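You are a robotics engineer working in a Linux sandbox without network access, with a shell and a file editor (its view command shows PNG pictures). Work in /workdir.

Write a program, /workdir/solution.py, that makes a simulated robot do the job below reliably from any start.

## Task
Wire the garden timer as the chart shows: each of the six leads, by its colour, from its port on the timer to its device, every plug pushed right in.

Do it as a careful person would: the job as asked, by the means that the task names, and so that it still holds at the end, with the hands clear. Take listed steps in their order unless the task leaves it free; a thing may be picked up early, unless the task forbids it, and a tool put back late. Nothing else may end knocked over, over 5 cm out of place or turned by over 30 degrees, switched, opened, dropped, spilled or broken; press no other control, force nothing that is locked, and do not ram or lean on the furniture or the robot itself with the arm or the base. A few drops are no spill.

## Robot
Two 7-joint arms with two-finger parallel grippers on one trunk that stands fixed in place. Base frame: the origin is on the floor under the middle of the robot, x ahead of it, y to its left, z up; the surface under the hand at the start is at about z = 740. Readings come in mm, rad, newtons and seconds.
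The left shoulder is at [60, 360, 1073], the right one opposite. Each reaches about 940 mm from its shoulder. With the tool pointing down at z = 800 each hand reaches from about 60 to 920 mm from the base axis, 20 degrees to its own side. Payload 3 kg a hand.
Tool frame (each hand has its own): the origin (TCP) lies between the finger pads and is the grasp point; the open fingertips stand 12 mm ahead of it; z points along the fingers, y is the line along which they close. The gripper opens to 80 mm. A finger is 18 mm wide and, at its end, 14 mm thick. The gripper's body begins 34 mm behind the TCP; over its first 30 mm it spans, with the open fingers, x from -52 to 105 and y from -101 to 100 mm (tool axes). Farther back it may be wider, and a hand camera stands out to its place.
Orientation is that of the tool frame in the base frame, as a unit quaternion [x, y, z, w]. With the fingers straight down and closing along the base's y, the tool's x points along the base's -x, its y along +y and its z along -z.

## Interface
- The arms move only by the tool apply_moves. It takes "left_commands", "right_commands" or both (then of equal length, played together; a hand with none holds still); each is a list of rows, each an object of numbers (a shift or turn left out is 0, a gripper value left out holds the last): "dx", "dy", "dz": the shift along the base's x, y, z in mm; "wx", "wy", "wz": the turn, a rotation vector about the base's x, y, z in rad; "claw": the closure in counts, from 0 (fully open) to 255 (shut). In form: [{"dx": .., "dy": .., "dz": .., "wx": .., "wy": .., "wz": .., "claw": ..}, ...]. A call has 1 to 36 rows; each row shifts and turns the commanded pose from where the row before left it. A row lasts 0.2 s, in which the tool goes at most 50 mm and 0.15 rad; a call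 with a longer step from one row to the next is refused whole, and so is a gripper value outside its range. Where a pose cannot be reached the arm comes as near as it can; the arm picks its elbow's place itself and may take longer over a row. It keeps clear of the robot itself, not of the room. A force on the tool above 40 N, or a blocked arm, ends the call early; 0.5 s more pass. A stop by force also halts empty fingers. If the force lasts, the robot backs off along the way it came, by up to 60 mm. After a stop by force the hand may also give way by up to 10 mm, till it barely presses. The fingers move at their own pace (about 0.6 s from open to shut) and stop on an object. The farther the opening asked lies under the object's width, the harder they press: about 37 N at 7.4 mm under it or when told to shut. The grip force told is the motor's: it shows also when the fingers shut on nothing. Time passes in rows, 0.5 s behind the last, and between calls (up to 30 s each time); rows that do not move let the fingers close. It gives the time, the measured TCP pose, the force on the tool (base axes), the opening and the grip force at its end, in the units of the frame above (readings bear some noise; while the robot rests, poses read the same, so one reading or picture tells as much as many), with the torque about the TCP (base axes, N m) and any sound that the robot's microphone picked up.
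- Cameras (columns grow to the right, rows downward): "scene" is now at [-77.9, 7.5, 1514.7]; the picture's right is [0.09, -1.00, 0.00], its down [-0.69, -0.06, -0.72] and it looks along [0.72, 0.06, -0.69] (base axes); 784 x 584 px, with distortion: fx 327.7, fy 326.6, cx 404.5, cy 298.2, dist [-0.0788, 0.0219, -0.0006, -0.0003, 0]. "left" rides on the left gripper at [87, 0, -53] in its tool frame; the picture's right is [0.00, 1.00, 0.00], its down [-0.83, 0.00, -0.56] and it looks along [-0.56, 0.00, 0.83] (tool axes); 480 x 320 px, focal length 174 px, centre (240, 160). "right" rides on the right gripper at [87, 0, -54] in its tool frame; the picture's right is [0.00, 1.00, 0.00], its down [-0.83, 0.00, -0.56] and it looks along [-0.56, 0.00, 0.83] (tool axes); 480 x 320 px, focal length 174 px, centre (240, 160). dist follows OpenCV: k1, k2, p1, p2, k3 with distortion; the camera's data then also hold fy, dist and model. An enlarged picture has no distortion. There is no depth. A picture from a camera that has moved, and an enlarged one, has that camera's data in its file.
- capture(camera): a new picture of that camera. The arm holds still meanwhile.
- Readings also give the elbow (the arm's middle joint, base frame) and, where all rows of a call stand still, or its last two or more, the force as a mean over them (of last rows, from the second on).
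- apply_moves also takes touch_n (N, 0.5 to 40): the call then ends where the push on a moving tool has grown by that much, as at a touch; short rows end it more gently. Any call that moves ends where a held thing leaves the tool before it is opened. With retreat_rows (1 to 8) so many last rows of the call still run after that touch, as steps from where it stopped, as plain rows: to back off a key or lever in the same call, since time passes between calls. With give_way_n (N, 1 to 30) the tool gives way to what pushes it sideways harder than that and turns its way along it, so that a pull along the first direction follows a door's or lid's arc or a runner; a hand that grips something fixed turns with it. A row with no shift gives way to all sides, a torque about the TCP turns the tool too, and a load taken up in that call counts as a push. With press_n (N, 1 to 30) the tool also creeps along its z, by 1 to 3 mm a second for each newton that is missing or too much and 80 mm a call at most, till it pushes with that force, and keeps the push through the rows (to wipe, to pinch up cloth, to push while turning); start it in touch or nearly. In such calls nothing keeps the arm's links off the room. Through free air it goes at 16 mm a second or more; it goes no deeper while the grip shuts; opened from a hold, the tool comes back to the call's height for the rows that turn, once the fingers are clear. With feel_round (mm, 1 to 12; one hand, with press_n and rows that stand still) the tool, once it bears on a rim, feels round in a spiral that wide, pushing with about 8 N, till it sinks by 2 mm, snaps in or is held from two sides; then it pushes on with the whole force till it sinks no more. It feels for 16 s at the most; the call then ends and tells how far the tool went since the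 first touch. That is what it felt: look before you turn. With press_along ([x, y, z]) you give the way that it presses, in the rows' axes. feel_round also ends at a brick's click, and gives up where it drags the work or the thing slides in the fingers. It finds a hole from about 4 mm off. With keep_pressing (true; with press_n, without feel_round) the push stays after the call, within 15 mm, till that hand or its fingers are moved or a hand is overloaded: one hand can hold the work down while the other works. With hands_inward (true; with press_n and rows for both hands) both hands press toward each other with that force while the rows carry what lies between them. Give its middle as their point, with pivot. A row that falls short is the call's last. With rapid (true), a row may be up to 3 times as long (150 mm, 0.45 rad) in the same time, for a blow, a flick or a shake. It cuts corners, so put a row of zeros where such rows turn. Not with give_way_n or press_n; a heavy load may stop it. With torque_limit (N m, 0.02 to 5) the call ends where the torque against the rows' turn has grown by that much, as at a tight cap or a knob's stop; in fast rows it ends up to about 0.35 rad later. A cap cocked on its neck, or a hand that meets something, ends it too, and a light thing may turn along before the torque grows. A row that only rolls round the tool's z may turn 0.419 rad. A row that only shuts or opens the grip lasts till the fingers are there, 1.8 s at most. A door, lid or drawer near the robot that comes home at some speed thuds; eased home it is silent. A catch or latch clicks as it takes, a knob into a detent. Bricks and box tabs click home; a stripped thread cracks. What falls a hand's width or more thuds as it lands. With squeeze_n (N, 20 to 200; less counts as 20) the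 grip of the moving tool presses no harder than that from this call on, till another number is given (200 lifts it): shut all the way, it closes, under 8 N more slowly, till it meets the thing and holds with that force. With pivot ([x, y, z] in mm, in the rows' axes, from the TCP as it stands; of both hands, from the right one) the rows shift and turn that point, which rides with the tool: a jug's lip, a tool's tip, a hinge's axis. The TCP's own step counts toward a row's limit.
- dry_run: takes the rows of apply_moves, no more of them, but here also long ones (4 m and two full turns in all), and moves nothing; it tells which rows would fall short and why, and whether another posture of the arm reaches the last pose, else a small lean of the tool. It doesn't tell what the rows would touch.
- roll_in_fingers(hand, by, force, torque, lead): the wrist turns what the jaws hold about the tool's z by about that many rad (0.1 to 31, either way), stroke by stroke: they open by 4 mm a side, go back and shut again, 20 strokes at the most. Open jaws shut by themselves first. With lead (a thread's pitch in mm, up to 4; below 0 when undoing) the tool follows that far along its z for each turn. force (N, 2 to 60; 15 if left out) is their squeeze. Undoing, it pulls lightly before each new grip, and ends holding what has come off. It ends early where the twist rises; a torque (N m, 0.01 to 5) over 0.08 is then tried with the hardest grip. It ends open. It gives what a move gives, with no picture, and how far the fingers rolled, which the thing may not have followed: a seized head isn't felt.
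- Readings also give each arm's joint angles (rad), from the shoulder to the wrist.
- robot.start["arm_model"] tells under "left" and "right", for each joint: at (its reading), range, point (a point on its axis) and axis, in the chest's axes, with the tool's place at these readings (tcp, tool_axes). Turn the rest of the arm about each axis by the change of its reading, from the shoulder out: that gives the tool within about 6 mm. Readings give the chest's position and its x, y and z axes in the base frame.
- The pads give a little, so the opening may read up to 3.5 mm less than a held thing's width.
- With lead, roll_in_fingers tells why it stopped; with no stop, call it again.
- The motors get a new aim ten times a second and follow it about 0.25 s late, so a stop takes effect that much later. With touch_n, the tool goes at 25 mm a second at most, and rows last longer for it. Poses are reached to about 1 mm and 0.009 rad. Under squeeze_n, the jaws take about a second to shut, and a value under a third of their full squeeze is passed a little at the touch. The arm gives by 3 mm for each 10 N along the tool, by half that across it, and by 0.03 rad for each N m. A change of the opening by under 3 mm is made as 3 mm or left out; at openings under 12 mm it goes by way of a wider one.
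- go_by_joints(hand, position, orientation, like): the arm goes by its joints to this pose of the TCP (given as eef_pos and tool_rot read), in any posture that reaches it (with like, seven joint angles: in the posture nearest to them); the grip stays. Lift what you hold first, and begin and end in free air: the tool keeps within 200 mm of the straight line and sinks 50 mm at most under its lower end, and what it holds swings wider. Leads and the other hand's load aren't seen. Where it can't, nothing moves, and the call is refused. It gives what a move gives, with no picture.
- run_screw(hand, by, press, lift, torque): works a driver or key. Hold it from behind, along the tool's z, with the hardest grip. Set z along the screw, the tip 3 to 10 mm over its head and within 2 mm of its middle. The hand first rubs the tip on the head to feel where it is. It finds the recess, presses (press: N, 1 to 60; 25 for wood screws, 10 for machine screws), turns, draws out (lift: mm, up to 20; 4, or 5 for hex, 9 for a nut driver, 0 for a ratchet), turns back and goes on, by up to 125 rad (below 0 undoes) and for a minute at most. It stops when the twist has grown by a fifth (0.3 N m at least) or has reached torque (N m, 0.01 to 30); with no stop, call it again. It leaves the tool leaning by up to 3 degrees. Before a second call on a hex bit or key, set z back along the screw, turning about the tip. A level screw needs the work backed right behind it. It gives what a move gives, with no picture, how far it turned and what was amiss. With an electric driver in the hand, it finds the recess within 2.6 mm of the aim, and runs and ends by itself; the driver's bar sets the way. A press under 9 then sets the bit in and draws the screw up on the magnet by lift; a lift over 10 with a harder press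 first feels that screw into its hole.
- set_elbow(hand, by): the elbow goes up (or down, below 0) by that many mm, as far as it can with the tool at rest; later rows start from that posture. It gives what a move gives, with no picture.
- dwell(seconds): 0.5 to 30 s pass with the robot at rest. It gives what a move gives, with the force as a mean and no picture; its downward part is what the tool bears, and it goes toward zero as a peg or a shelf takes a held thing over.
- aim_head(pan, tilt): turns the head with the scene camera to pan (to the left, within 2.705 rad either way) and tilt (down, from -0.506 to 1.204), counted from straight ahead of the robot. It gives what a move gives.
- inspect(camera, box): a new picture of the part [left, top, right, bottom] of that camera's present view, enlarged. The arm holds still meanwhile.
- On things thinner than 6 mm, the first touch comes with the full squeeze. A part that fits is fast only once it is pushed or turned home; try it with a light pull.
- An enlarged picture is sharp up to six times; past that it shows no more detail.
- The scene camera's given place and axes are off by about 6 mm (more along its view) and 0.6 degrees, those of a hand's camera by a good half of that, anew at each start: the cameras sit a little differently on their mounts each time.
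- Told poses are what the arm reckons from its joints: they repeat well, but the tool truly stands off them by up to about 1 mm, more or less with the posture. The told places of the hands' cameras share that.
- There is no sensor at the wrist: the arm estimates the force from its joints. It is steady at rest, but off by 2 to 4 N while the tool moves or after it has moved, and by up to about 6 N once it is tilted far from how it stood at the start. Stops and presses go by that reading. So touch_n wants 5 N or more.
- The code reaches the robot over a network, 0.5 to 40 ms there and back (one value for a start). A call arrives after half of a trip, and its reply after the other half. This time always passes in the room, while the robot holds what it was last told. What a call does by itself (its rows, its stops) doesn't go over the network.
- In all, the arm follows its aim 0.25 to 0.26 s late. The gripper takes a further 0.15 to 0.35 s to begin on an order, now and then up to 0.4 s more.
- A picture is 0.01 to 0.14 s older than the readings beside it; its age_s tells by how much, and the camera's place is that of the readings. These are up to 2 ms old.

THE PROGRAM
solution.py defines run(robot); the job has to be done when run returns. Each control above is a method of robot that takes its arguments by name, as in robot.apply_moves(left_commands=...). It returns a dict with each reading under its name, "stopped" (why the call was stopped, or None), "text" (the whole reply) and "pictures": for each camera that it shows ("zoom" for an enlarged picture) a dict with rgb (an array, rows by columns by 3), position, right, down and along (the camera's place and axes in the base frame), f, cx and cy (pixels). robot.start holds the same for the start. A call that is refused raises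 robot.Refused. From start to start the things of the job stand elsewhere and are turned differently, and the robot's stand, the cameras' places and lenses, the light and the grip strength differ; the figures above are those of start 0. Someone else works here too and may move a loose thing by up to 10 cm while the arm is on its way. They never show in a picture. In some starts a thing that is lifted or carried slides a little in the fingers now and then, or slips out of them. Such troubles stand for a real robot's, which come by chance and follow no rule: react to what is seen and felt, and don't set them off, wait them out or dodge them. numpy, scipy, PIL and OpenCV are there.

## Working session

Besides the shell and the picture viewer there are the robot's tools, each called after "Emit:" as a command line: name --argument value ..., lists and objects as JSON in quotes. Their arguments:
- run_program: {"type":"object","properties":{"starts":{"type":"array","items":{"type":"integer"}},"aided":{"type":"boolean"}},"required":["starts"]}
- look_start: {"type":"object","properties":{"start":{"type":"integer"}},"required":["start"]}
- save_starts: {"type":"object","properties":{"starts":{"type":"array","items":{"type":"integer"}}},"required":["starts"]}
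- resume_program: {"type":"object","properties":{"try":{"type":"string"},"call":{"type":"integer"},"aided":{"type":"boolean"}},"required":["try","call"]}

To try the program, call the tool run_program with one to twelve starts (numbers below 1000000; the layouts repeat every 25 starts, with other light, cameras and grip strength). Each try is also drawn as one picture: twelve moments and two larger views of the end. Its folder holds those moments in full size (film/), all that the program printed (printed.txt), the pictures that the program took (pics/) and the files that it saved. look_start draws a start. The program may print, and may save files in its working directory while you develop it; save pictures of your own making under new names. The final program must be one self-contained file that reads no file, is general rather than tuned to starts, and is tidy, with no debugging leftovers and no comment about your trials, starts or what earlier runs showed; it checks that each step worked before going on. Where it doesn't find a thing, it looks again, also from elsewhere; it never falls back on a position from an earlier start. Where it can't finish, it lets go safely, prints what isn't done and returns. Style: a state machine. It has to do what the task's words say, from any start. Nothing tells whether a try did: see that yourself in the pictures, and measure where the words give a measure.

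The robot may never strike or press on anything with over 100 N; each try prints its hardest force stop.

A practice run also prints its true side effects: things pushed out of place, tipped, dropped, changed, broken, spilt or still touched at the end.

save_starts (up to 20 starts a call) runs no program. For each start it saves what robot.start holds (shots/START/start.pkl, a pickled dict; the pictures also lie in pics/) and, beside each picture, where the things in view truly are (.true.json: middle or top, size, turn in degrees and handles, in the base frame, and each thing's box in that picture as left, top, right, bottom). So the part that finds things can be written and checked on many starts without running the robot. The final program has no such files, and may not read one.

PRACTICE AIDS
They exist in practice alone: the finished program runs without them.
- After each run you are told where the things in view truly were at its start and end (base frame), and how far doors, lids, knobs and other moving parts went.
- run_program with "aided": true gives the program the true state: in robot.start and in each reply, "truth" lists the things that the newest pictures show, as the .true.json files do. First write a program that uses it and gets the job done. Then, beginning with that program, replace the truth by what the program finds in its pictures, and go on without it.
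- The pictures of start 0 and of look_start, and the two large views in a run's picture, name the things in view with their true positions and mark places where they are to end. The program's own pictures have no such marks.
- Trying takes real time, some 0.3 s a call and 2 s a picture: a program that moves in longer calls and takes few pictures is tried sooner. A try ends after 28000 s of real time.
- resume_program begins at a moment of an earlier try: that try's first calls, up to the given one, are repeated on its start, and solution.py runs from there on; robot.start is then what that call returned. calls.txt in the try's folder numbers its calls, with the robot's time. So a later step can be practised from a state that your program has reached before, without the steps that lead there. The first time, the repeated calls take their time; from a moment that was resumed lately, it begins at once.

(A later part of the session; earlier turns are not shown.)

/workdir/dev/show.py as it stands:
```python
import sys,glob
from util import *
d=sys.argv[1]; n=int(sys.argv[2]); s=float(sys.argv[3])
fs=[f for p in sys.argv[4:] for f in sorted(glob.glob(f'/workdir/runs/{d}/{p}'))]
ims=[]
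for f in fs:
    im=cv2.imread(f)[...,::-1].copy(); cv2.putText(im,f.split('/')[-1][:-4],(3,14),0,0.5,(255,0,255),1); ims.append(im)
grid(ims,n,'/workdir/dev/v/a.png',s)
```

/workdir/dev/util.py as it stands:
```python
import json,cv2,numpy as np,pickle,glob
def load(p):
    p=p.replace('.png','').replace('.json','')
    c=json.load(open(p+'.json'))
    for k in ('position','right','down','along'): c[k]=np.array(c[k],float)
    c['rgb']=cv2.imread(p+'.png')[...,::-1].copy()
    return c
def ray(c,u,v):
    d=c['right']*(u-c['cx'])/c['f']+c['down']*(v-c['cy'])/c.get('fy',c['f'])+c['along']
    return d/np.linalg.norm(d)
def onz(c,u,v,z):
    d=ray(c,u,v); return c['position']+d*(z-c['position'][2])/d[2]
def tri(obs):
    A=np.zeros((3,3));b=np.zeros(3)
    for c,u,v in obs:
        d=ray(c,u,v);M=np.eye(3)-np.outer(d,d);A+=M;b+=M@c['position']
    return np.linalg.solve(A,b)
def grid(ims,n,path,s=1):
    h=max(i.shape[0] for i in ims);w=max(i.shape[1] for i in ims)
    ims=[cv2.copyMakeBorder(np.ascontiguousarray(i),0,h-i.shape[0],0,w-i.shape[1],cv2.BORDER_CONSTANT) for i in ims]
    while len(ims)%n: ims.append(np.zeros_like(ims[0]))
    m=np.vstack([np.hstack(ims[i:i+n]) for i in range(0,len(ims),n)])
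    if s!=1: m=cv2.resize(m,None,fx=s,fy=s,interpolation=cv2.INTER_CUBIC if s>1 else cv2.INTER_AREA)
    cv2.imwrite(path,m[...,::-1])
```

```bash
cd /workdir/dev && mkdir -p old7 && cp p?.py hook.py old7/; python t16.py 039; for s in 102 104 107; do echo == $s; grep -B2 -A2 "stopped:" ../runs/039_start$s/log.txt | grep -v "^--" | cut -c1-210; done
```

```text
first cable    n= 74 moved>15:   7 toward edge >15:   5 >30:   1
first direct   n= 60 moved>15:   0 toward edge >15:   0 >30:   0
first relay    n=  5 moved>15:   1 toward edge >15:   1 >30:   1
second cable   n=  4 moved>15:   0 toward edge >15:   0 >30:   0
second direct  n= 61 moved>15:   0 toward edge >15:   0 >30:   0
second relay   n= 32 moved>15:   0 toward edge >15:   0 >30:   0
039_start100 R11 400 first relay black->24 gre [ -99. -192.]->[-148. -155.]
039_start100 R12 430 first cable black->None gre [-136. -107.]->[-159. -265.]
039_start101 R1 36 first cable yellow->None red [-57.  60.]->[-87. 125.]
039_start102 R2 58 first cable blue->None gre [-131.  -47.]->[-149.  -49.]
039_start103 R5 183 first cable red->None whi [-86. 167.]->[-141.  259.]
039_start111 R1 36 first cable blue->None gre [-110. -186.]->[-130. -212.]
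== 102
#373 t649 14s aim [-33.6, 168.9, 56.0, -0.0, 15.5, 0.2] gap 10.8 F [-0.6, -0.7, 0.3]  
#375 t660 16s insert [-45.8, 168.8, 52.7, 0.1, 15.6, 0.2] gap 18.0 F [1.6, -1.3, -1.2] (12.0,1) (6.2,2) (2.9,13) (-0.7,12) (-1.2,23) blu169:0.98/1.5 
      stopped: stopped in row 11 (right hand): the force on the tool passed its limit at 40 N (the readin
#383 t672 36s press_home [-45.8, 171.9, 51.2, 0.0, 14.6, -0.2] gap 5.6 F [-5.1, -1.1, -0.9] (4.5,-1) (4.4,17) (4.7,30) W (4.5,6) (4.6,25) (4.6,33) 
#391 t675 5s let_go  
== 104
#148 t220 0s choose yellow->ZONE 2 left cost 1.1/1.1 direct [-119.5, 535.3, 14.0, 16.5, 16.0, 0.0] plug [-114.4, 536.8, 6.0] h16 p0 s0.98 cover whi<yel2 bla<gre2 
#148 t228 7s approach yellow->ZONE 2 left cost 1.9/0.8 direct [-119.9, 535.8, 14.0, 15.9, 16.1, 0.0] plug [-115.0, 537.2, 6.6] h16 p0 s1.00 
      stopped: stopped in row 24 (left hand): the force on the tool passed its limit at 40 N (the reading
#154 t238 6s take [-119.2, 536.7, 15.0, 16.3, 16.2, -0.1] gap 10.8 F [-2.6, 2.2, 0.2]  
#158 t242 12s lift [-126.8, 534.9, 80.2, 16.4, 16.2, -0.1] gap 10.8 F [-0.0, 0.5, 0.2] TIPS:black 
#853 t1445 12s aim [-34.4, -53.5, 55.9, -0.2, 22.2, -4.9] gap 10.9 F [-0.3, 0.6, -0.1]  
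#855 t1462 23s insert [-46.0, -53.3, 55.4, 0.1, 22.2, -5.2] gap 17.8 F [-0.9, 1.5, -0.8] (12.4,0) (5.9,6) (3.2,15) (2.0,20) (1.0,21) W (-0.8,15) (-1.9,21) whi-54:0.53/-4.1 
      stopped: stopped in row 15 (left hand): the force on the tool passed its limit at 40 N (the reading
#866 t1478 20s press_home [-42.0, -53.6, 55.4, 0.1, 21.1, -4.9] gap 6.3 F [-5.3, 0.1, 0.4] (4.1,1) (4.2,19) (2.6,29) (0.9,29) (0.6,30) W (0.2,7) (0.1,24) (0.0,33) 
#876 t1480 3s let_go  
== 107
#502 t880 21s press_home [-46.1, 167.8, 52.2, 0.4, 15.3, 0.1] gap 5.2 F [-7.2, 0.6, -3.6] (5.0,0) (5.0,22) W (4.8,30) 
#507 t884 6s let_go  
      stopped: stopped in row 4 (left hand): the force on the tool passed its limit at 48 N (the readings
#509 t885 4s survey  !!! an arm was held up on its way
#510 t898 31s slip_free [-100.9, 171.9, 78.0, 0.8, 16.3, 1.4] gap 79.8 F [0.7, 1.0, 0.9]  
```

```bash
cd /workdir/dev && sed -n '/^#4[5-9][0-9] /,/^#52[0-9] /p' ../runs/039_start107/log.txt | cut -c1-230 | head -20; python show.py 039_start107 2 0.8 'top1[234].jpg' 'insert13*.jpg' 'near13.jpg'
```

```text
#452 t803 69s lay_down [-116.8, -19.3, 17.6, 0.2, 16.2, 0.2] gap 10.5 F [2.1, -0.4, 3.2]  
#457 t806 5s let_go  
#459 t809 11s survey R12 in 5 yel325:1.00/-2.4 yel54:1.00/-2.2 blu-18:0.99/-2.0 whi-54:0.74/-3.4 whi-325:1.00/-2.3 | gre(-156,-48,6 h96 0.87) gre(-117,-110,6 h96 0.74) red(-85,461,6 h34 0.98) red(-103,532,6 h5 0.98) blu(-112,-18,6
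#472 t809 0s choose blue->BEANS left cost 0.8/0.8 direct [-117.4, -18.3, 14.0, 4.9, 16.0, 0.0] plug [-112.1, -17.9, 6.0] h5 p0 s0.85 cover gre<whi2 bla<whi2 
#472 t817 6s approach blue->BEANS left cost 1.6/0.8 direct [-116.4, -17.8, 13.9, 4.6, 15.2, 0.0] plug [-111.4, -17.3, 6.4] h5 p-1 s0.80 
#478 t826 9s take [-115.6, -17.6, 14.7, 5.0, 15.2, 0.1] gap 10.8 F [-2.1, -1.0, -0.3]  
#482 t831 13s lift [-124.1, -19.0, 80.1, 4.9, 16.2, 0.0] gap 10.8 F [-0.0, 0.3, -0.8] TIPS:black TIPS:white 
#486 t852 53s bring [-105.2, 167.6, 76.4, -0.0, 15.7, -0.1] gap 10.8 F [-0.3, -0.6, 3.1]  
#489 t857 14s aim [-32.1, 168.6, 55.3, -0.0, 16.1, -0.1] gap 10.8 F [-1.9, 0.4, 0.5]  
#491 t870 30s insert [-46.3, 168.9, 52.1, 0.3, 15.7, -0.0] gap 17.8 F [-0.0, 0.8, -0.3] (12.2,2) (6.5,5) (3.6,14) (2.4,21) (0.8,19) (-0.8,19) (-1.9,21) (-1.9,25) blu169:0.97/-0.6 
#502 t880 21s press_home [-46.1, 167.8, 52.2, 0.4, 15.3, 0.1] gap 5.2 F [-7.2, 0.6, -3.6] (5.0,0) (5.0,22) W (4.8,30) 
#507 t884 6s let_go  
      stopped: stopped in row 4 (left hand): the force on the tool passed its limit at 48 N (the readings
#509 t885 4s survey  !!! an arm was held up on its way
#510 t898 31s slip_free [-100.9, 171.9, 78.0, 0.8, 16.3, 1.4] gap 79.8 F [0.7, 1.0, 0.9]  
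#514 t909 16s survey R14 in 6 yel325:1.00/-2.1 blu169:0.90/-1.6 yel54:1.00/-1.9 blu-18:0.96/-2.6 whi-54:0.81/-2.9 whi-325:1.00/-2.3 | gre(-156,-49,6 h96 0.89) gre(-116,-110,6 h96 0.77) red(-85,461,6 h34 0.98) red(-103,532,6 h5 0.9
#528 t909 0s choose black->None right cost 2.5/2.5 BEND [-68.2, -360.0, 12.0, 1.4, 0.0, 0.0] cover gre<whi2 bla<whi2 
```

View /workdir/dev/v/a.png

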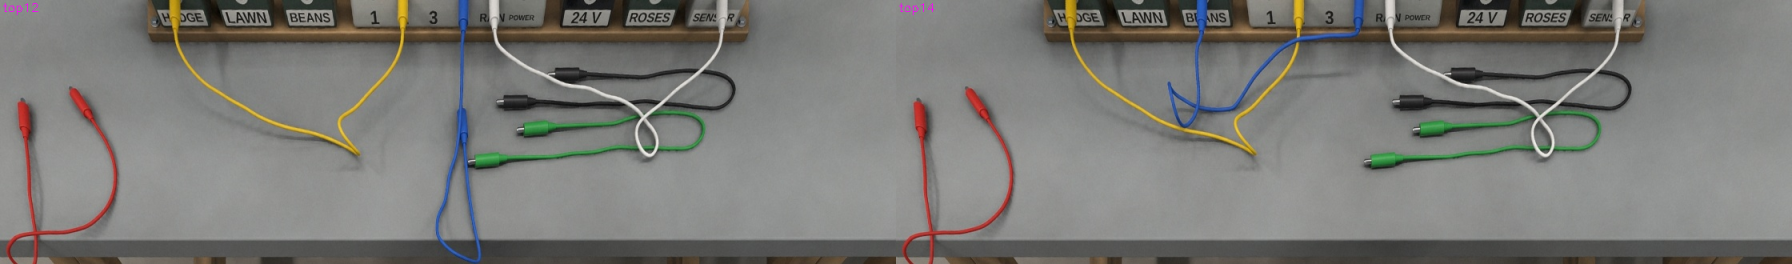

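```bash
cd /workdir/dev && python show.py 039_start107 3 1 'tips12*.jpg' 'insert12*.jpg'; cp v/a.png v/b.png; python - <<'E'
import cv2,numpy as np
a=cv2.imread('v/b.png'); b=cv2.imread('/workdir/runs/039_start107/near12.jpg'); b=cv2.resize(b,(a.shape[1],int(b.shape[0]*a.shape[1]/b.shape[1])))
cv2.imwrite('v/a.png',np.vstack([b,a]))
E
for s in 100 106 107; do grep -B1 "press_home.*!!!" ../runs/039_start$s/log.txt | cut -c1-230; done; grep -h -B8 "isn't seen where it was let go" ../runs/039_start101/log.txt | cut -c1-200
```

```text
#121 t229 22s insert [-44.7, -52.7, 55.4, 0.0, 16.4, -0.3] gap 18.0 F [0.5, 1.8, 1.8] (13.2,-0) (7.4,5) (5.3,17) W (4.2,18) (3.9,24) whi-54:0.81/4.8 
#130 t230 2s press_home [-46.5, -53.4, 56.4, -0.1, 16.4, -0.2] gap 0.0 F [-3.9, -0.3, 4.5]  !!! the fingers stand 0.0 mm apart behind RAIN
#833 t1470 36s insert [-45.2, -52.8, 54.6, 0.0, 22.1, -5.5] gap 18.0 F [0.3, 2.2, -1.5] (12.0,2) (6.7,6) (4.5,13) (3.3,21) (2.8,21) W (0.6,20) (0.2,20) (0.1,23) whi-54:0.63/5.4 
#845 t1471 4s press_home [-45.7, -53.0, 56.9, 0.0, 22.1, -5.5] gap 1.9 F [-3.4, 3.5, 2.7]  !!! the fingers stand 1.9 mm apart behind RAIN
#934 t1613 11s insert [-44.4, -247.5, 54.3, -0.1, 15.9, 0.2] gap 18.2 F [1.1, -1.0, -0.3] (13.0,-1) (10.8,16) W (10.7,21) red-247:0.90/2.0 
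#941 t1614 1s press_home [-44.4, -247.4, 54.4, -0.1, 15.9, 0.2] gap 0.0 F [1.1, -1.0, -0.3]  !!! the fingers stand 0.0 mm apart behind ROSES
#61 t86 4s let_go  
#63 t90 10s survey R2 in 0  | gre(-131,-52,6 h95 0.95) gre(-171,9,6 h96 0.79) yel(-77,473,6 h30 0.97) yel(-106,535,6 h-8 0.97) red(-78,179,6 h-77 0.92) red(-87,125,6 h-76 0.89) blu(-195,-78,6 h80 0.99
#73 t90 0s choose green->None right cost 4.4/4.4 BEND [-184.5, -232.6, 12.0, 124.9, 0.0, 0.0] cover red<bla1,whi3 blu<gre2 whi<red2 bla<gre2,blu1 
#73 t101 8s approach green->None right cost 8.3/3.9 BEND [-184.9, -232.9, 12.0, 124.9, 0.0, 0.0] 
#79 t110 13s take [-183.7, -232.8, 16.6, 124.5, 0.2, 0.1] gap 1.3 F [-1.3, 2.3, 2.9]  
#83 t119 25s draw_out [-202.6, -355.5, 107.0, 124.5, 0.3, 0.2] gap 1.3 F [1.0, 0.7, -0.5]  
#85 t153 81s lay_out [-283.4, -500.5, 24.0, 54.7, -0.4, 0.1] gap 1.3 F [-0.5, 0.5, 2.0]  
#90 t156 7s let_go  
#92 t159 16s survey  !!! the green lead isn't seen where it was let go
```

View /workdir/dev/v/a.png

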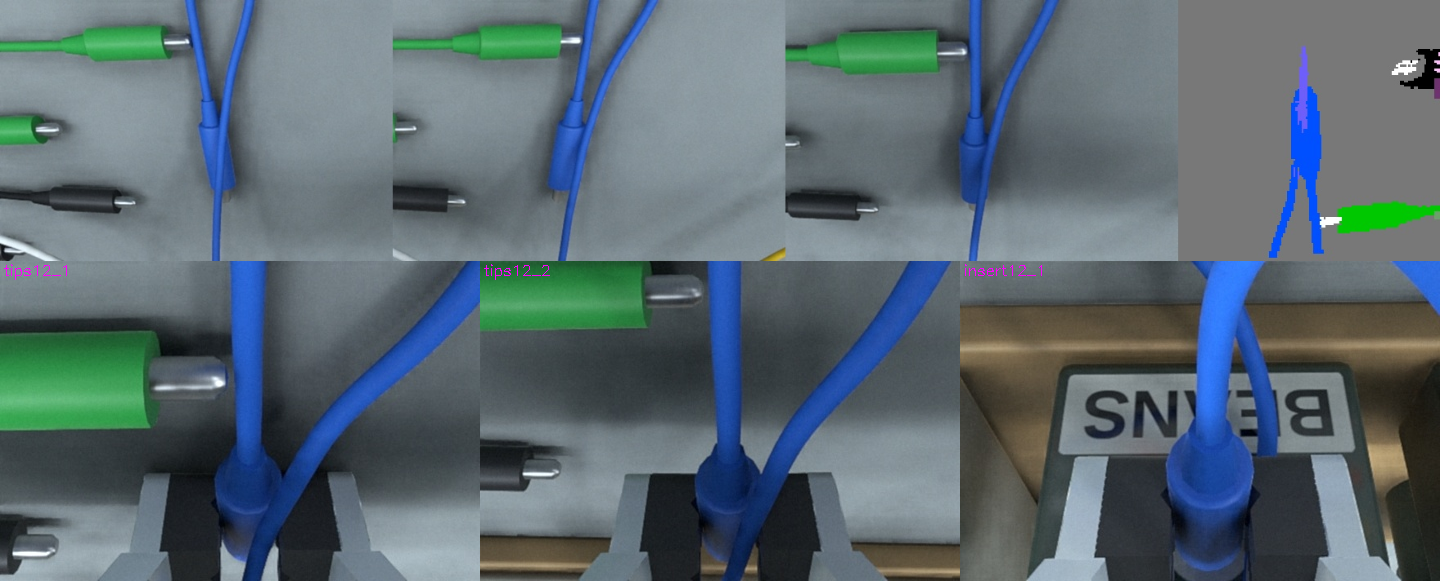

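```bash
cd /workdir/dev; wc -l p1.py p2.py p3.py p4.py hook.py; cat mk.sh; cat p1.py
```

```text
  385 p1.py
  396 p2.py
  223 p3.py
  652 p4.py
  161 hook.py
 1817 total
#!/bin/bash
cd /workdir
cat dev/p1.py dev/p2.py dev/p3.py dev/p4.py dev/hook.py > solution.py
echo "_DEV.update($1)" >> solution.py
python -m pyflakes solution.py 2>/dev/null | head; python -c "import ast;ast.parse(open('solution.py').read())"
"""Wire the garden timer: plug both ends of the six leads into the sockets that the chart names.

All work is done in the board's frame: its origin lies on the table under the middle of the
timer's front, x points into the sockets, y runs along them to the left, z is up. Units: mm, degrees.
"""
import contextlib
import itertools
from collections import Counter, namedtuple

import cv2
import numpy as np
from scipy.optimize import least_squares
from scipy.spatial.transform import Rotation

# The board: each socket's place along its front, and the chart.
SOCKETS = {'HEDGE': 325, 'LAWN': 247, 'BEANS': 169, 'ZONE 1': 90, 'ZONE 2': 54, 'ZONE 3': 18,
           'ZONE 4': -18, 'RAIN': -54, 'POWER': -90, '24 V': -169, 'ROSES': -247, 'SENSOR': -325}
CHART = {'green': ('ZONE 1', 'LAWN'), 'yellow': ('ZONE 2', 'HEDGE'), 'red': ('ZONE 3', 'ROSES'),
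         'blue': ('ZONE 4', 'BEANS'), 'white': ('RAIN', 'SENSOR'), 'black': ('POWER', '24 V')}
COLOURS = list(CHART)
COLOUR_OF = {socket: colour for colour, pair in CHART.items() for socket in pair}
SOCKET_Z = 48.0
HOLES = np.array([[0.0, y, SOCKET_Z] for y in SOCKETS.values()])

# A plug, measured along its axis from the middle of its body.
RADIUS, HALF_BODY, PIN_END, TAIL_END = 6.0, 15.5, 24.0, -26.0
CABLE_LENGTH, CABLE_TOP = 460.0, 4.5

# The robot.
TABLE_Z = 740.0
SIDE = {'left': 1, 'right': -1}
OTHER = {'left': 'right', 'right': 'left'}
SHOULDER = np.array([60.0, 360.0, 1073.0])
PARK = np.array([450.0, 470.0, 1000.0])
ELBOW_OUT = [-0.5, 0.55, 0.8, 1.56, -0.35, 1.3, 0.3]  # joint angles that keep an arm out of the head's view
TOOL_DOWN = np.diag([-1.0, 1.0, -1.0])
ROW_MM, ROW_RAD, MAX_ROWS = 45.0, 0.14, 36
STIFFNESS = 3.3  # N for each mm that the arm gives


class Setback(Exception):
    """A step did not work; the text says what was seen or felt."""


class Stuck(Setback):
    """An empty hand was stopped by a force."""


# ---------------------------------------------------------------- geometry

def wrap(angle):
    return (angle + 180.0) % 360.0 - 180.0


def bearing(way):
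    return np.degrees(np.arctan2(way[1], way[0]))


def direction(heading, pitch=0.0):
    heading, pitch = np.radians(heading), np.radians(pitch)
    return np.array([np.cos(heading) * np.cos(pitch), np.sin(heading) * np.cos(pitch), np.sin(pitch)])


def tool_axes(yaw, tilt=0.0, roll=0.0):
    """Fingers down and the camera behind; tilt points the fingers ahead, roll to the left."""
    return Rotation.from_euler('ZXY', np.transpose([yaw, roll, -tilt]), degrees=True).as_matrix() @ TOOL_DOWN


def pose(point, yaw=0.0, tilt=0.0, roll=0.0):
    return np.array([*point, yaw, tilt, roll], float)


def shifted(target, by):
    return target + [*by, 0, 0, 0]


def raised(target, by):
    return shifted(target, (0, 0, by))


def backed_off(target, by):
    """A pose farther up the way that the fingers come down: upright, but for their roll."""
    return shifted(target, -by * tool_axes(target[3], 0, target[5])[:, 2])


def partner(socket):
    """The socket at the other end of the same lead."""
    first, second = CHART[COLOUR_OF[socket]]
    return second if socket == first else first


def seat(socket, out=0.0):
    """The middle of a plug that stands so far out of its socket."""
    return np.array([-HALF_BODY - out, SOCKETS[socket], SOCKET_Z])


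def fixed_height(points, plugged):
    """The height of the board, of what stands on it and of the plugs in it, with a margin all round."""
    x, y = points[..., 0], points[..., 1]
    devices = np.where(x > 56, 114, np.interp(x, (28, 56), (63, 88)))
    timer = np.where(x > 50, 78, 63)
    height = np.where(x > -3, np.where(np.abs(y) < 125, timer, devices), np.where(x > -12, 12, -1.0))
    height = np.minimum(height, np.where(np.abs(y) < 364, np.inf, np.where(np.abs(y) < 380, 16, -1.0)))
    for socket in plugged:
        over_plug = (x > -45) & (np.abs(y - SOCKETS[socket]) < 8.5)
        height = np.maximum(height, np.where(over_plug, SOCKET_Z + RADIUS + 1, -1.0))
    return height


def box_corners(xs, ys, zs):
    return np.array(list(itertools.product(xs, ys, zs)), float)


def disc(radius):
    return cv2.getStructuringElement(cv2.MORPH_ELLIPSE, (2 * radius + 1, 2 * radius + 1))


class Frame:
    """A frame that stands upright in the base frame."""

    def __init__(self, origin=(0.0, 0.0, TABLE_Z), yaw=0.0):
        self.origin, self.yaw = np.array(origin, float), yaw
        self.axes = Rotation.from_euler('z', yaw, degrees=True).as_matrix()

    def from_base(self, points):
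        return (points - self.origin) @ self.axes

    def to_base(self, points):
        return points @ self.axes.T + self.origin


class View:
    """A picture with its camera's place in a frame; fix corrects the mount and the focal length."""

    def __init__(self, picture, frame, fix):
        told = np.column_stack([picture['right'], picture['down'], picture['along']])
        self.picture, self.rgb = picture, picture['rgb']
        self.position = frame.from_base(picture['position'] + told @ fix[:3])
        self.axes = frame.axes.T @ told @ Rotation.from_rotvec(fix[3:6]).as_matrix()
        self.f = picture['f'] * (1 + fix[6])
        self.centre = np.array([picture['cx'], picture['cy']]) - 0.5
        self.size = np.array(self.rgb.shape[1::-1])

    def depth(self, points):
        return (points - self.position) @ self.axes[:, 2]

    def project(self, points):
        local = (points - self.position) @ self.axes
        return self.centre + self.f * local[..., :2] / np.maximum(local[..., 2:], 1.0)

    def sample(self, points, image=None):
        """The picture's values at a grid of points, and which of the points it shows."""
        uv = np.clip(self.project(points), -10, 5000).astype(np.float32)
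        shown = np.all((uv >= 0) & (uv <= self.size - 1), axis=-1)
        image = self.rgb if image is None else image
        return cv2.remap(image, uv, None, cv2.INTER_LINEAR, borderMode=cv2.BORDER_REPLICATE), shown


def plane(xs, ys, zs):
    """A grid of points; one of the three coordinates is a single number."""
    return np.stack(np.meshgrid(xs, ys, zs, indexing='ij'), axis=-1).squeeze().astype(np.float32)


# ---------------------------------------------------------------- the robot

class Rig:
    """Moves, readings and pictures, all in the present frame."""

    def __init__(self, robot):
        self.robot, self.reading, self.frame = robot, robot.start, Frame()
        self.fix = {camera: np.zeros(7) for camera in ('scene', *SIDE)}
        self.yaw = dict.fromkeys(SIDE, 0.0)
        self.lens = dict(robot.start['pictures'])
        self.mount = {}
        for hand in SIDE:
            view = self.view(hand, self.lens[hand])
            tcp, axes = self.tool(hand)
            self.mount[hand] = (view.position - tcp) @ axes, axes.T @ view.axes

    def tool(self, hand):
        axes = self.frame.axes.T @ Rotation.from_quat(self.reading[hand + '_tool_rot']).as_matrix()
        return self.frame.from_base(np.array(self.reading[hand + '_eef_pos'])), axes

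    def pose(self, hand):
        tcp, axes = self.tool(hand)
        yaw, roll, lean = Rotation.from_matrix(axes @ TOOL_DOWN).as_euler('ZXY', degrees=True)
        return pose(tcp, self.yaw[hand] + wrap(yaw - self.yaw[hand]), -lean, roll)

    def force(self, hand):
        return np.array(self.reading[hand + '_contact_force']) @ self.frame.axes

    def gap(self, hand):
        return self.reading[hand + '_finger_gap']

    def shoulder(self, hand):
        return self.frame.from_base(SHOULDER * [1, SIDE[hand], 1])

    def parked(self, hand):
        return pose(self.frame.from_base(PARK * [1, SIDE[hand], 1]))

    def row(self, shift=(0, 0, 0), turn=(0, 0, 0)):
        values = np.concatenate([self.frame.axes @ shift, self.frame.axes @ turn])
        return dict(zip(('dx', 'dy', 'dz', 'wx', 'wy', 'wz'), map(float, values)))

    def rows_through(self, hand, targets, steps):
        rows, last = [], self.pose(hand)
        for target, step in zip(targets, np.broadcast_to(steps, len(targets))):
            change = target - last
            count = max(np.linalg.norm(change[:3]) / step, np.radians(np.abs(change[3:]).sum()) / ROW_RAD)
            count = max(1, int(np.ceil(count)))
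            for stage in np.linspace(last, target, count + 1)[1:]:
                turn = Rotation.from_matrix(tool_axes(*stage[3:]) @ tool_axes(*last[3:]).T).as_rotvec()
                rows.append(self.row(stage[:3] - last[:3], turn))
                last = stage
        return rows

    def play(self, rows, **options):
        """Plays the rows of one or both hands; tells why the arms stopped early, if they did."""
        length = max(map(len, rows.values()))
        rows = {hand: own + [self.row()] * (length - len(own)) for hand, own in rows.items()}
        for first in range(0, length, MAX_ROWS):
            part = {hand + '_commands': own[first:first + MAX_ROWS] for hand, own in rows.items()}
            self.reading = self.robot.apply_moves(**part, **options)
            for hand in rows:
                turned = sum(row['wz'] for row in part[hand + '_commands'])
                self.yaw[hand] += np.degrees(turned) / 2
                self.yaw[hand] = self.pose(hand)[3]
            if self.reading['stopped']:
                break
        return self.reading['stopped']

    def move(self, hand, *targets, gap=None, step=ROW_MM, **options):
        """Takes one hand through the poses, with the fingers going to the gap if one is given.
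        step is the length of a row, for all of the way or for each part of it."""
        rows = self.rows_through(hand, targets, step) + [self.row()]
        if gap is not None:
            rows[0]['claw'] = claw_for(gap)
        return self.play({hand: rows}, **options)

    def move_both(self, ways, gap=None, **options):
        rows = {hand: self.rows_through(hand, way, ROW_MM) + [self.row()] for hand, way in ways.items()}
        if gap is not None:
            for own in rows.values():
                own[0]['claw'] = claw_for(gap)
        if self.play(rows, **options):
            raise Stuck('an arm was held up on its way')

    def shift(self, hand, by, step, rest=1, **options):
        """Moves the commanded place, which under load differs from the measured one."""
        count = max(1, int(np.ceil(np.linalg.norm(by) / step)))
        return self.play({hand: [self.row(np.array(by) / count)] * count + [self.row()] * rest}, **options)

    def miss(self, hand, target):
        """How far the hand is from a pose; a degree counts like a millimetre."""
        return np.linalg.norm(self.pose(hand) - target)

    def spread_elbow(self, hand):
        if SIDE[hand] * self.reading[hand + '_elbow'][1] < SHOULDER[1] - 20:
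            place, turn = ([float(part) for part in self.reading[hand + name]] for name in ('_eef_pos', '_tool_rot'))
            with contextlib.suppress(self.robot.Refused):
                self.reading = self.robot.go_by_joints(hand=hand, position=place, orientation=turn, like=ELBOW_OUT)

    def set_gap(self, hand, gap):
        self.play({hand: [dict(self.row(), claw=claw_for(gap))]})

    def view(self, camera, picture):
        return View(picture, self.frame, self.fix[camera])

    def aim_head(self, pan, tilt):
        self.reading = self.robot.aim_head(pan=float(pan), tilt=float(tilt))
        self.lens['scene'] = self.robot.capture(camera='scene')['pictures']['scene']

    def look(self, camera, points):
        """An enlarged picture of the part of the camera's view that holds these points."""
        lens = self.view(camera, self.lens[camera])
        if camera in SIDE:
            tcp, axes = self.tool(camera)
            lens.position, lens.axes = tcp + axes @ self.mount[camera][0], axes @ self.mount[camera][1]
        rays = (lens.project(np.array(points, float)) - lens.centre) / lens.f
        k1, k2 = self.lens[camera].get('dist', (0, 0))[:2]
        spread = np.minimum((rays ** 2).sum(axis=1, keepdims=True), 2.0)
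        uv = np.clip(lens.centre + lens.f * rays * (1 + k1 * spread + k2 * spread ** 2), 0, lens.size)
        size = lens.size * np.clip((np.ptp(uv, axis=0) / lens.size).max(), 1 / 6, 1)
        corner = np.clip((uv.min(axis=0) + uv.max(axis=0) - size) / 2, 0, lens.size - size)
        box = [int(round(v)) for v in (*corner, *(corner + size))]
        return self.view(camera, self.robot.inspect(camera=camera, box=box)['pictures']['zoom'])


def claw_for(gap):
    return int(round(255 * (1 - gap / 80.0)))


# ---------------------------------------------------------------- finding the board

def dark_dots(view, xs, ys):
    """Places at the sockets' height where the picture shows a small dark dot on a light ground."""
    grid = plane(xs, ys, SOCKET_Z)
    rgb, shown = view.sample(grid)
    grey = cv2.GaussianBlur(rgb.astype(np.float32).mean(axis=2), (0, 0), 1.0)
    ring = np.zeros((15, 15), np.uint8)
    cv2.ellipse(ring, (7, 7), (6, 7), 0, 0, 360, 1)
    contrast = 1 - grey / (cv2.erode(grey, ring) + 1)
    peaks = (contrast > 0.3) & (contrast == cv2.dilate(contrast, disc(4))) & shown
    return grid[peaks][:, :2]


def match_board(dots):
    """The board's frame, from the row of dots that is spaced like its sockets."""
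    best, best_count = None, 8
    span = SOCKETS['ZONE 1'] - SOCKETS['POWER']
    for left, right in itertools.permutations(dots, 2):
        along = (left - right) / span
        if abs(np.linalg.norm(along) - 1) < 0.04 and along[1] > 0.8:
            expected = (left + right) / 2 + HOLES[:, 1:2] * along
            count = (np.linalg.norm(expected[:, None] - dots, axis=2).min(axis=1) < 5).sum()
            if count > best_count:
                best_count = count
                best = Frame([*(left + right) / 2, TABLE_Z], np.degrees(np.arctan2(-along[0], along[1])))
    if best is None:
        raise Setback("the sockets aren't seen")
    return best


def recentred(frame, views):
    """The board's frame, shifted to where most of the dark dots in these views fall on sockets."""
    dots = np.vstack([dark_dots(view, np.arange(-60.0, 61.0), np.arange(-390.0, 391.0)) for view in views])
    shifts = (dots[:, None] - HOLES[:, :2]).reshape(-1, 2)
    shifts = shifts[np.abs(shifts).max(axis=1) < 50]
    agreeing = max(np.linalg.norm(shifts[:, None] - shifts, axis=2) < 7, key=np.sum, default=np.zeros(0, bool))
    if agreeing.sum() < 7:
        raise Setback("the hands don't see the sockets")
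    return Frame(frame.to_base(np.append(shifts[agreeing].mean(axis=0), 0)), frame.yaw)


def find_holes(view, doubt):
    """The pixels of the sockets that a view shows; doubt is how far off they may be, sideways and in height."""
    pitch, rim = 0.25, 24
    radii = np.hypot(*np.mgrid[-rim:rim + 1, -rim:rim + 1]) * pitch
    dot, within = np.clip(radii - 2.7, 0, 1).astype(np.float32), (radii < 6).astype(np.float32)
    ys, zs = (np.arange(-reach / pitch - rim, reach / pitch + rim + 1) * pitch for reach in doubt)
    grey = view.rgb.astype(np.float32).mean(axis=2)
    likeness = {}
    for index, hole in enumerate(HOLES):
        patch, shown = view.sample(hole + plane(0, ys, zs), grey)
        if shown.mean() > 0.4 and view.f / view.depth(hole) > 1.0:
            match = np.nan_to_num(cv2.matchTemplate(patch, dot, cv2.TM_CCOEFF_NORMED, mask=within), posinf=0)
            whole = cv2.erode(shown.astype(np.uint8), np.ones(dot.shape, np.uint8))[rim:-rim, rim:-rim]
            likeness[index] = np.clip(match, 0, 1) * whole
    if not likeness:
        return []
    ys, zs = ys[rim:-rim], zs[rim:-rim]
    votes = sum(cv2.dilate(match, disc(10)) ** 6 for match in likeness.values())
    common = np.unravel_index(cv2.GaussianBlur(votes, (0, 0), 4).argmax(), votes.shape)
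    near = np.hypot(ys[:, None] - ys[common[0]], zs - zs[common[1]]) < 5
    found = []
    for index, match in likeness.items():
        row, column = np.unravel_index((match * near).argmax(), match.shape)
        if match[row, column] > 0.88:
            found.append((index, view.project(HOLES[index] + [0, ys[row], zs[column]])))
    return found


def adjust(rig, sightings):
    """Fits the board's place and all cameras' errors to the sightings of sockets; tells if the fit is sound."""
    cameras = list(rig.fix)
    spread = np.concatenate([[6, 6, 12, .012, .012, .012, .01] if c == 'scene' else [4, 4, 6, .006, .006, .006, .01]
                             for c in cameras])

    def unpack(values):
        return Frame(values[:3], values[3]), dict(zip(cameras, (values[4:] * spread).reshape(-1, 7)))

    def misses(values):
        frame, fix = unpack(values)
        parts = []
        for camera, picture, found in (sighting for sighting in sightings if sighting[2]):
            view, holes = View(picture, frame, fix[camera]), HOLES[[index for index, _ in found]]
            pixels = view.project(holes) - [uv for _, uv in found]
            parts.append((pixels * view.depth(holes)[:, None] / view.f).ravel())
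        return np.concatenate(parts)

    first = np.concatenate([rig.frame.origin, [rig.frame.yaw], np.zeros(len(spread))])
    fit = least_squares(lambda v: np.concatenate([misses(v) / 0.5, v[4:], [v[2] - TABLE_Z]]), first,
                        loss='soft_l1', x_scale='jac')
    rig.frame, rig.fix = unpack(fit.x)
    return np.median(np.abs(misses(fit.x))) < 0.5 and np.abs(fit.x[4:]).max() < 4
```

```bash
cd /workdir/dev; cat p3.py
```

```text
# ---------------------------------------------------------------- planning a grip

# A hold: the plug's middle in the tool's frame, and the tool's tilt and yaw when the plug points level along x.
Hold = namedtuple('Hold', 'offset lean turn')
USUAL_HOLD = Hold(np.array([-3.0, 0.0, 8.0]), 16.0, 0.0)
# A grip is direct if the plug can go from it into its socket, and shallow if the fingertips stay over a cable.
Grip = namedtuple('Grip', 'cost hand pose opening hold direct bite shallow', defaults=(False, 0.0, False))
# A spot on a cable: its place and heading, the heading toward the plug, and the length that would hang from there.
Spot = namedtuple('Spot', 'point heading toward length cost')
BLOCKED = 6.0  # a cost from which a grip isn't worth trying
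FIRM_BITE = 1.0  # mm by which the fingertips must pass a plug's axis to push it home
RELAY = 2.5  # the cost of laying a plug down to take it anew
UPRIGHT, ROLLED = ((0,), 20), ((-18, -15, -12, -7, 7, 12, 15, 18), 17)  # the hand's rolls over a plug, and its opening


def hand_points():
    """Points on the parts of the hand that can come near the board, in the tool's frame."""
    palm = box_corners((-22, 0, 22), np.linspace(-101, 101, 41), (-34,))
    boxes = [box_corners((-52, -28), (-18, 0, 18), (-46,)), box_corners((93,), (-18, -9, 0, 9, 18), (-48,)),
             box_corners((102,), (-18, 0, 18), (-60,)), box_corners((112,), (-18, 0, 18), (-72,))]
    knuckles = box_corners((-10, 10), (-36, -30, 30, 36), (-18,))
    tips = box_corners((-9, 0, 9), (-23, -16, -9, 9, 16, 23), (12,))
    return np.vstack([palm, *boxes, knuckles]), tips


UPPER_HAND, FINGERTIPS = hand_points()


def axes_of(poses):
    return tool_axes(*poses[:, 3:].T)


def headroom(poses, plugged):
    """How far each pose keeps the hand above the fixed things, and its upper part above the loose plugs."""
    upper, tips = (poses[:, None, :3] + part @ axes_of(poses).transpose(0, 2, 1) for part in (UPPER_HAND, FINGERTIPS))
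    above = (upper[..., 2] - np.maximum(fixed_height(upper, plugged), 11)).min(axis=1)
    floor = fixed_height(tips, plugged)
    return np.minimum(above, np.where(floor > 0, tips[..., 2] - floor, 99).min(axis=1))


def within_reach(rig, hand, poses):
    """The poses with their yaw as the wrist can turn to it, and which of them the arm reaches."""
    along_tool = axes_of(poses)[..., 2]
    arm = poses[:, :3] - 207 * along_tool - rig.shoulder(hand)
    along = (arm * along_tool).sum(axis=1)
    stretch = np.hypot(along, np.sqrt((arm ** 2).sum(axis=1) - along ** 2) - 88)
    easiest = np.degrees(np.arctan2(arm[:, 1], arm[:, 0])) - 45 * SIDE[hand]
    turned = poses.copy()
    turned[:, 3] = easiest + wrap(poses[:, 3] - easiest)
    return turned, (stretch < 700) & (np.abs(turned[:, 3] - easiest) < 146)


def holding(hold, centre, heading=0.0, roll=0.0):
    """The hand's pose that has the held plug level, with its middle at centre."""
    angles = heading + hold.turn, hold.lean, roll
    return pose(centre - tool_axes(*angles) @ hold.offset, *angles)


def hold_of(plug, hand_pose):
    backward = abs(wrap(hand_pose[3] - plug.heading)) > 90
    return Hold((plug.centre - hand_pose[:3]) @ tool_axes(*hand_pose[3:]),
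                hand_pose[4] + (plug.pitch if backward else -plug.pitch), 180.0 * backward)


def at_tail(socket, lean, roll):
    """The hand's pose that has the pads just behind the body of a plug in its socket."""
    return holding(Hold(np.array([0.0, 0.0, 5.0]), lean, 0.0), seat(socket, 4 + HALF_BODY + 10), roll=roll)


def seating_roll(rig, hand, hold, socket, plugged):
    """The least roll with which this hand can push the plug home; None if it can't."""
    if hold.turn:
        return None
    rolls = np.array([0, 5, 9]) * -SIDE[hand]
    poses = np.array([holding(hold, seat(socket), roll=roll) for roll in rolls])
    pushed = poses + [4, 0, 0, 0, 0, 0]
    possible = within_reach(rig, hand, pushed)[1] & (headroom(poses, plugged) > 1.5)
    return rolls[possible][0] if possible.any() else None


def grip_poses(point, heading, pitch, leans, rolls, opening, shallow=False):
    """Poses that have a point between the pads as deep as the table allows, and how far the tips pass it."""
    poses = np.array([pose(point, heading + turn, lean + sign * pitch, roll)
                      for turn, sign in ((0, 1), (180, -1)) for lean in leans for roll in rolls])
    axes = axes_of(poses)
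    tips = box_corners((-9, 9), (-opening / 2 - 14, opening / 2 + 14), (12,))
    lowest = -(axes[:, 2] @ tips.T).min(axis=1)
    if shallow:
        lowest = np.maximum(lowest, CABLE_TOP - (axes[:, 2] @ box_corners((-9, 9), (-7, 7), (12,)).T).min(axis=1))
    depth = np.maximum((lowest - point[2]) / -axes[:, 2, 2], 5.0)
    poses[:, :3] -= depth[:, None] * axes[..., 2]
    return poses, 12 - depth


def clutter(table, colour, point, heading, width):
    """What is in the fingers' way, for each millimetre from 30 behind a point to 30 ahead:
    beside it, over it, and so close by on the table that the fingers would shut on it."""
    across = np.arange(-26.0, 26.1)
    cells = table.at(table.solid, point + plane(np.arange(-30.0, 30.1), across, 0) @ Frame(yaw=heading).axes.T)
    level = table.LEVELS[:, None, None] - point[2] + width / 2
    middle = np.abs(across) <= width / 2 + 3
    cells = np.where(middle, cells & ~np.uint8(bit(colour)), cells) > 0
    low, high = (cells & (level <= 7)).any(axis=0), (cells & (level > 7)).any(axis=0)
    over = (cells & (level > width)).any(axis=0)
    beside = np.where(high, 0.05, 0.015 * low) * np.interp(np.abs(across), (0, 16, 26), (1, 1, 0.3))
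    return beside[:, ~middle].sum(axis=1), over[:, middle].sum(axis=1), low[:, np.abs(across) <= 12].sum(axis=1)


def plug_grips(rig, table, plug, socket, plugged):
    """The ways to take a plug by its body, the best first."""
    beside, over, close = clutter(table, plug.colour, plug.centre, plug.heading, 2 * RADIUS)
    along = np.arange(-30, 31)
    axis = direction(plug.heading, plug.pitch)
    grips = []
    for place, (rolls, opening) in itertools.product((-3, -6, -9, 0), (UPRIGHT, ROLLED)):
        pads = np.abs(along - place) <= 11
        burden = np.where(pads, 0.2, np.where(along > place, 0.04 * (along < 22), 0.015))
        covered, shallow = (over * burden).sum(), close[pads].sum() > 12
        cost = beside[pads].sum() + min(covered, BLOCKED + covered / 5) + 0.5 * shallow + 0.12 * abs(place + 3)
        point = plug.centre + place * axis
        poses, bites = grip_poses(point, plug.heading, plug.pitch, (16, 8, 22, 0), rolls, opening, shallow)
        room = headroom(poses, plugged)
        for hand in SIDE:
            turned, reached = within_reach(rig, hand, poses)
            for target, bite, clear in zip(*(values[reached & (room > 1)] for values in (turned, bites, room))):
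                hold = hold_of(plug, target)
                direct = (bite > FIRM_BITE and covered < BLOCKED
                          and seating_roll(rig, hand, hold, socket, plugged) is not None)
                effort = np.linalg.norm(rig.shoulder(hand) - plug.centre) / 1000 + (0 if direct else RELAY)
                effort += 0.07 * abs(target[5]) + 0.02 * abs(hold.lean - 14) + hold.turn / 180
                risk = 0.2 * max(0, 4 - clear) + 1.2 * max(0, FIRM_BITE + 0.5 - bite)
                grips.append(Grip(cost + effort + risk, hand, target, opening, hold, direct, bite, shallow))
    return sorted(grips, key=lambda grip: grip.cost)


def cable_grips(rig, table, colour, spots, plugged):
    """The ways to pinch a cable, the best first; their holds count the cable as straight up to the plug."""
    grips = []
    for spot in spots:
        height = table.height(colour, spot.point)
        if height is None:
            continue
        point = np.append(spot.point, max(2.0, height - 2))
        beside, over, _ = clutter(table, colour, point, spot.heading, 4.0)
        cost = spot.cost + 2 * beside[19:42].sum() + 0.2 * over[19:42].sum() + point[2] / 20
        poses = grip_poses(point, spot.heading, 0, (0, 8, 16), (0,), 14)[0]
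        room = headroom(poses, plugged)
        for hand in SIDE:
            turned, reached = within_reach(rig, hand, poses)
            for target, clear in zip(turned[reached & (room > 2)], room[reached & (room > 2)]):
                offset = (point + spot.length * direction(spot.toward) - target[:3]) @ tool_axes(*target[3:])
                hold = Hold(offset, target[4], wrap(target[3] - spot.toward))
                effort = np.linalg.norm(rig.shoulder(hand) - point) / 1000 + abs(hold.turn) / 360 + 0.04 * hold.lean
                grips.append(Grip(cost + effort + 0.15 * max(0, 6 - clear), hand, target, 14, hold))
    return sorted(grips, key=lambda grip: grip.cost)


def bend_spots(path):
    """Spots about the middle of a lead that is traced from one of its plugs; its bend is the best."""
    spots = []
    for index, (x, y, heading) in list(enumerate(path))[20:70]:
        toward, aside = bearing(path[0, :2] - (x, y)), abs(5 * index - CABLE_LENGTH / 2)
        cost = aside / 50 + 1.5 * abs(np.cos(np.radians(heading - toward)))
        spots.append(Spot(np.array([x, y]), heading, toward, CABLE_LENGTH / 2 + aside - TAIL_END, cost))
    return spots


def end_spots(path, from_loose_end):
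    """Spots toward the loose end of a lead that is traced from that plug or from the one in its socket."""
    spots = []
    for index, (x, y, heading) in list(enumerate(path))[3:28] if from_loose_end else list(enumerate(path))[16:]:
        length = (5 * index if from_loose_end else CABLE_LENGTH - 5 * index) - TAIL_END
        spots.append(Spot(np.array([x, y]), heading, heading + 180 * from_loose_end, length, max(length, 60) / 50))
    return spots


def clearance(table, bits):
    return cv2.distanceTransform((~np.any(table.solid & np.uint8(bits), axis=0)).astype(np.uint8), cv2.DIST_L2, 3)


def side_spot(rig, top, hand, hold):
    """The hand's last pose when it lays a whole lead at the table's end, the plugs toward the board; or None."""
    y = np.clip(top.half_width - 95, 420, 505) * SIDE[hand]
    x = top.front - 35 + 0.4 * (np.linalg.norm(hold.offset) + TAIL_END - CABLE_LENGTH / 2)
    poses, reached = within_reach(rig, hand, np.array([pose((x, y, 20), hold.turn, hold.lean)]))
    return poses[0] if reached[0] else None


def free_spot(rig, table, top, colour, hand, hold, socket, plugged, avoid):
    """A pose that lays the held plug on a clear part of the table, in reach of a hand that can seat it."""
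    clear, own = clearance(table, ~np.uint8(bit(colour))), clearance(table, bit(colour))
    spots = plane(np.arange(top.front + 35, -55, 8), np.arange(-440, 441, 10), RADIUS).reshape(-1, 3)
    here, length = rig.pose(hand), np.linalg.norm(hold.offset)
    takers = [taker for taker in SIDE if seating_roll(rig, taker, USUAL_HOLD, socket, plugged) is not None]
    anchors = [seat(other) for other in CHART[colour] if other in plugged]
    footprint = np.array([[-3, -14, 0], [-3, 14, 0], [14, 0, 0], [-20, 0, 0]])
    shifts = np.hstack([spots, np.zeros_like(spots)])
    best, best_cost = None, np.inf
    for heading in range(-90, 91, 15):
        poses, reached = within_reach(rig, hand, holding(hold, np.zeros(3), heading) + shifts)
        around = spots[:, None] + footprint @ Frame(yaw=heading).axes.T
        cost = 0.35 * np.maximum(0, 24 - table.at(clear, around).min(axis=1))
        cost += 0.1 * np.maximum(0, 20 - table.at(own, around).min(axis=1))
        cost += np.linalg.norm(spots[:, :2] - here[:2], axis=1) / 150 + np.abs(poses[:, 3] - here[3]) / 120
        cost += np.abs(spots[:, 1] - SOCKETS[socket]) / 400 + abs(heading) / 90
        cost += np.maximum(0, top.front + 70 - spots[:, 0] + 30 * np.cos(np.radians(heading))) / 25
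        for anchor in anchors:
            cost += np.maximum(0, np.linalg.norm(poses[:, :3] - anchor, axis=1) + length + 90 - CABLE_LENGTH) / 10
        for place in avoid:
            cost += 3 * (np.linalg.norm(spots[:, :2] - place[:2], axis=1) < 35)
        again = holding(USUAL_HOLD, np.zeros(3), heading) + shifts
        margins = [again + [*offset, 0, turn, 0, 0] for *offset, turn in ((20, 20, 15), (20, -20, -15))]
        retaken = np.any([np.all([within_reach(rig, taker, tried)[1] for tried in margins], axis=0)
                          for taker in takers], axis=0)
        order = np.flatnonzero(reached & retaken & (cost < best_cost))
        order = order[np.argsort(cost[order])][:300]
        if len(order):
            fits = np.min([headroom(tried[order], plugged) for tried in (poses, *margins)], axis=0) > 3
            if fits.any():
                best, best_cost = poses[order[fits][0]], cost[order[fits][0]]
    return best
```

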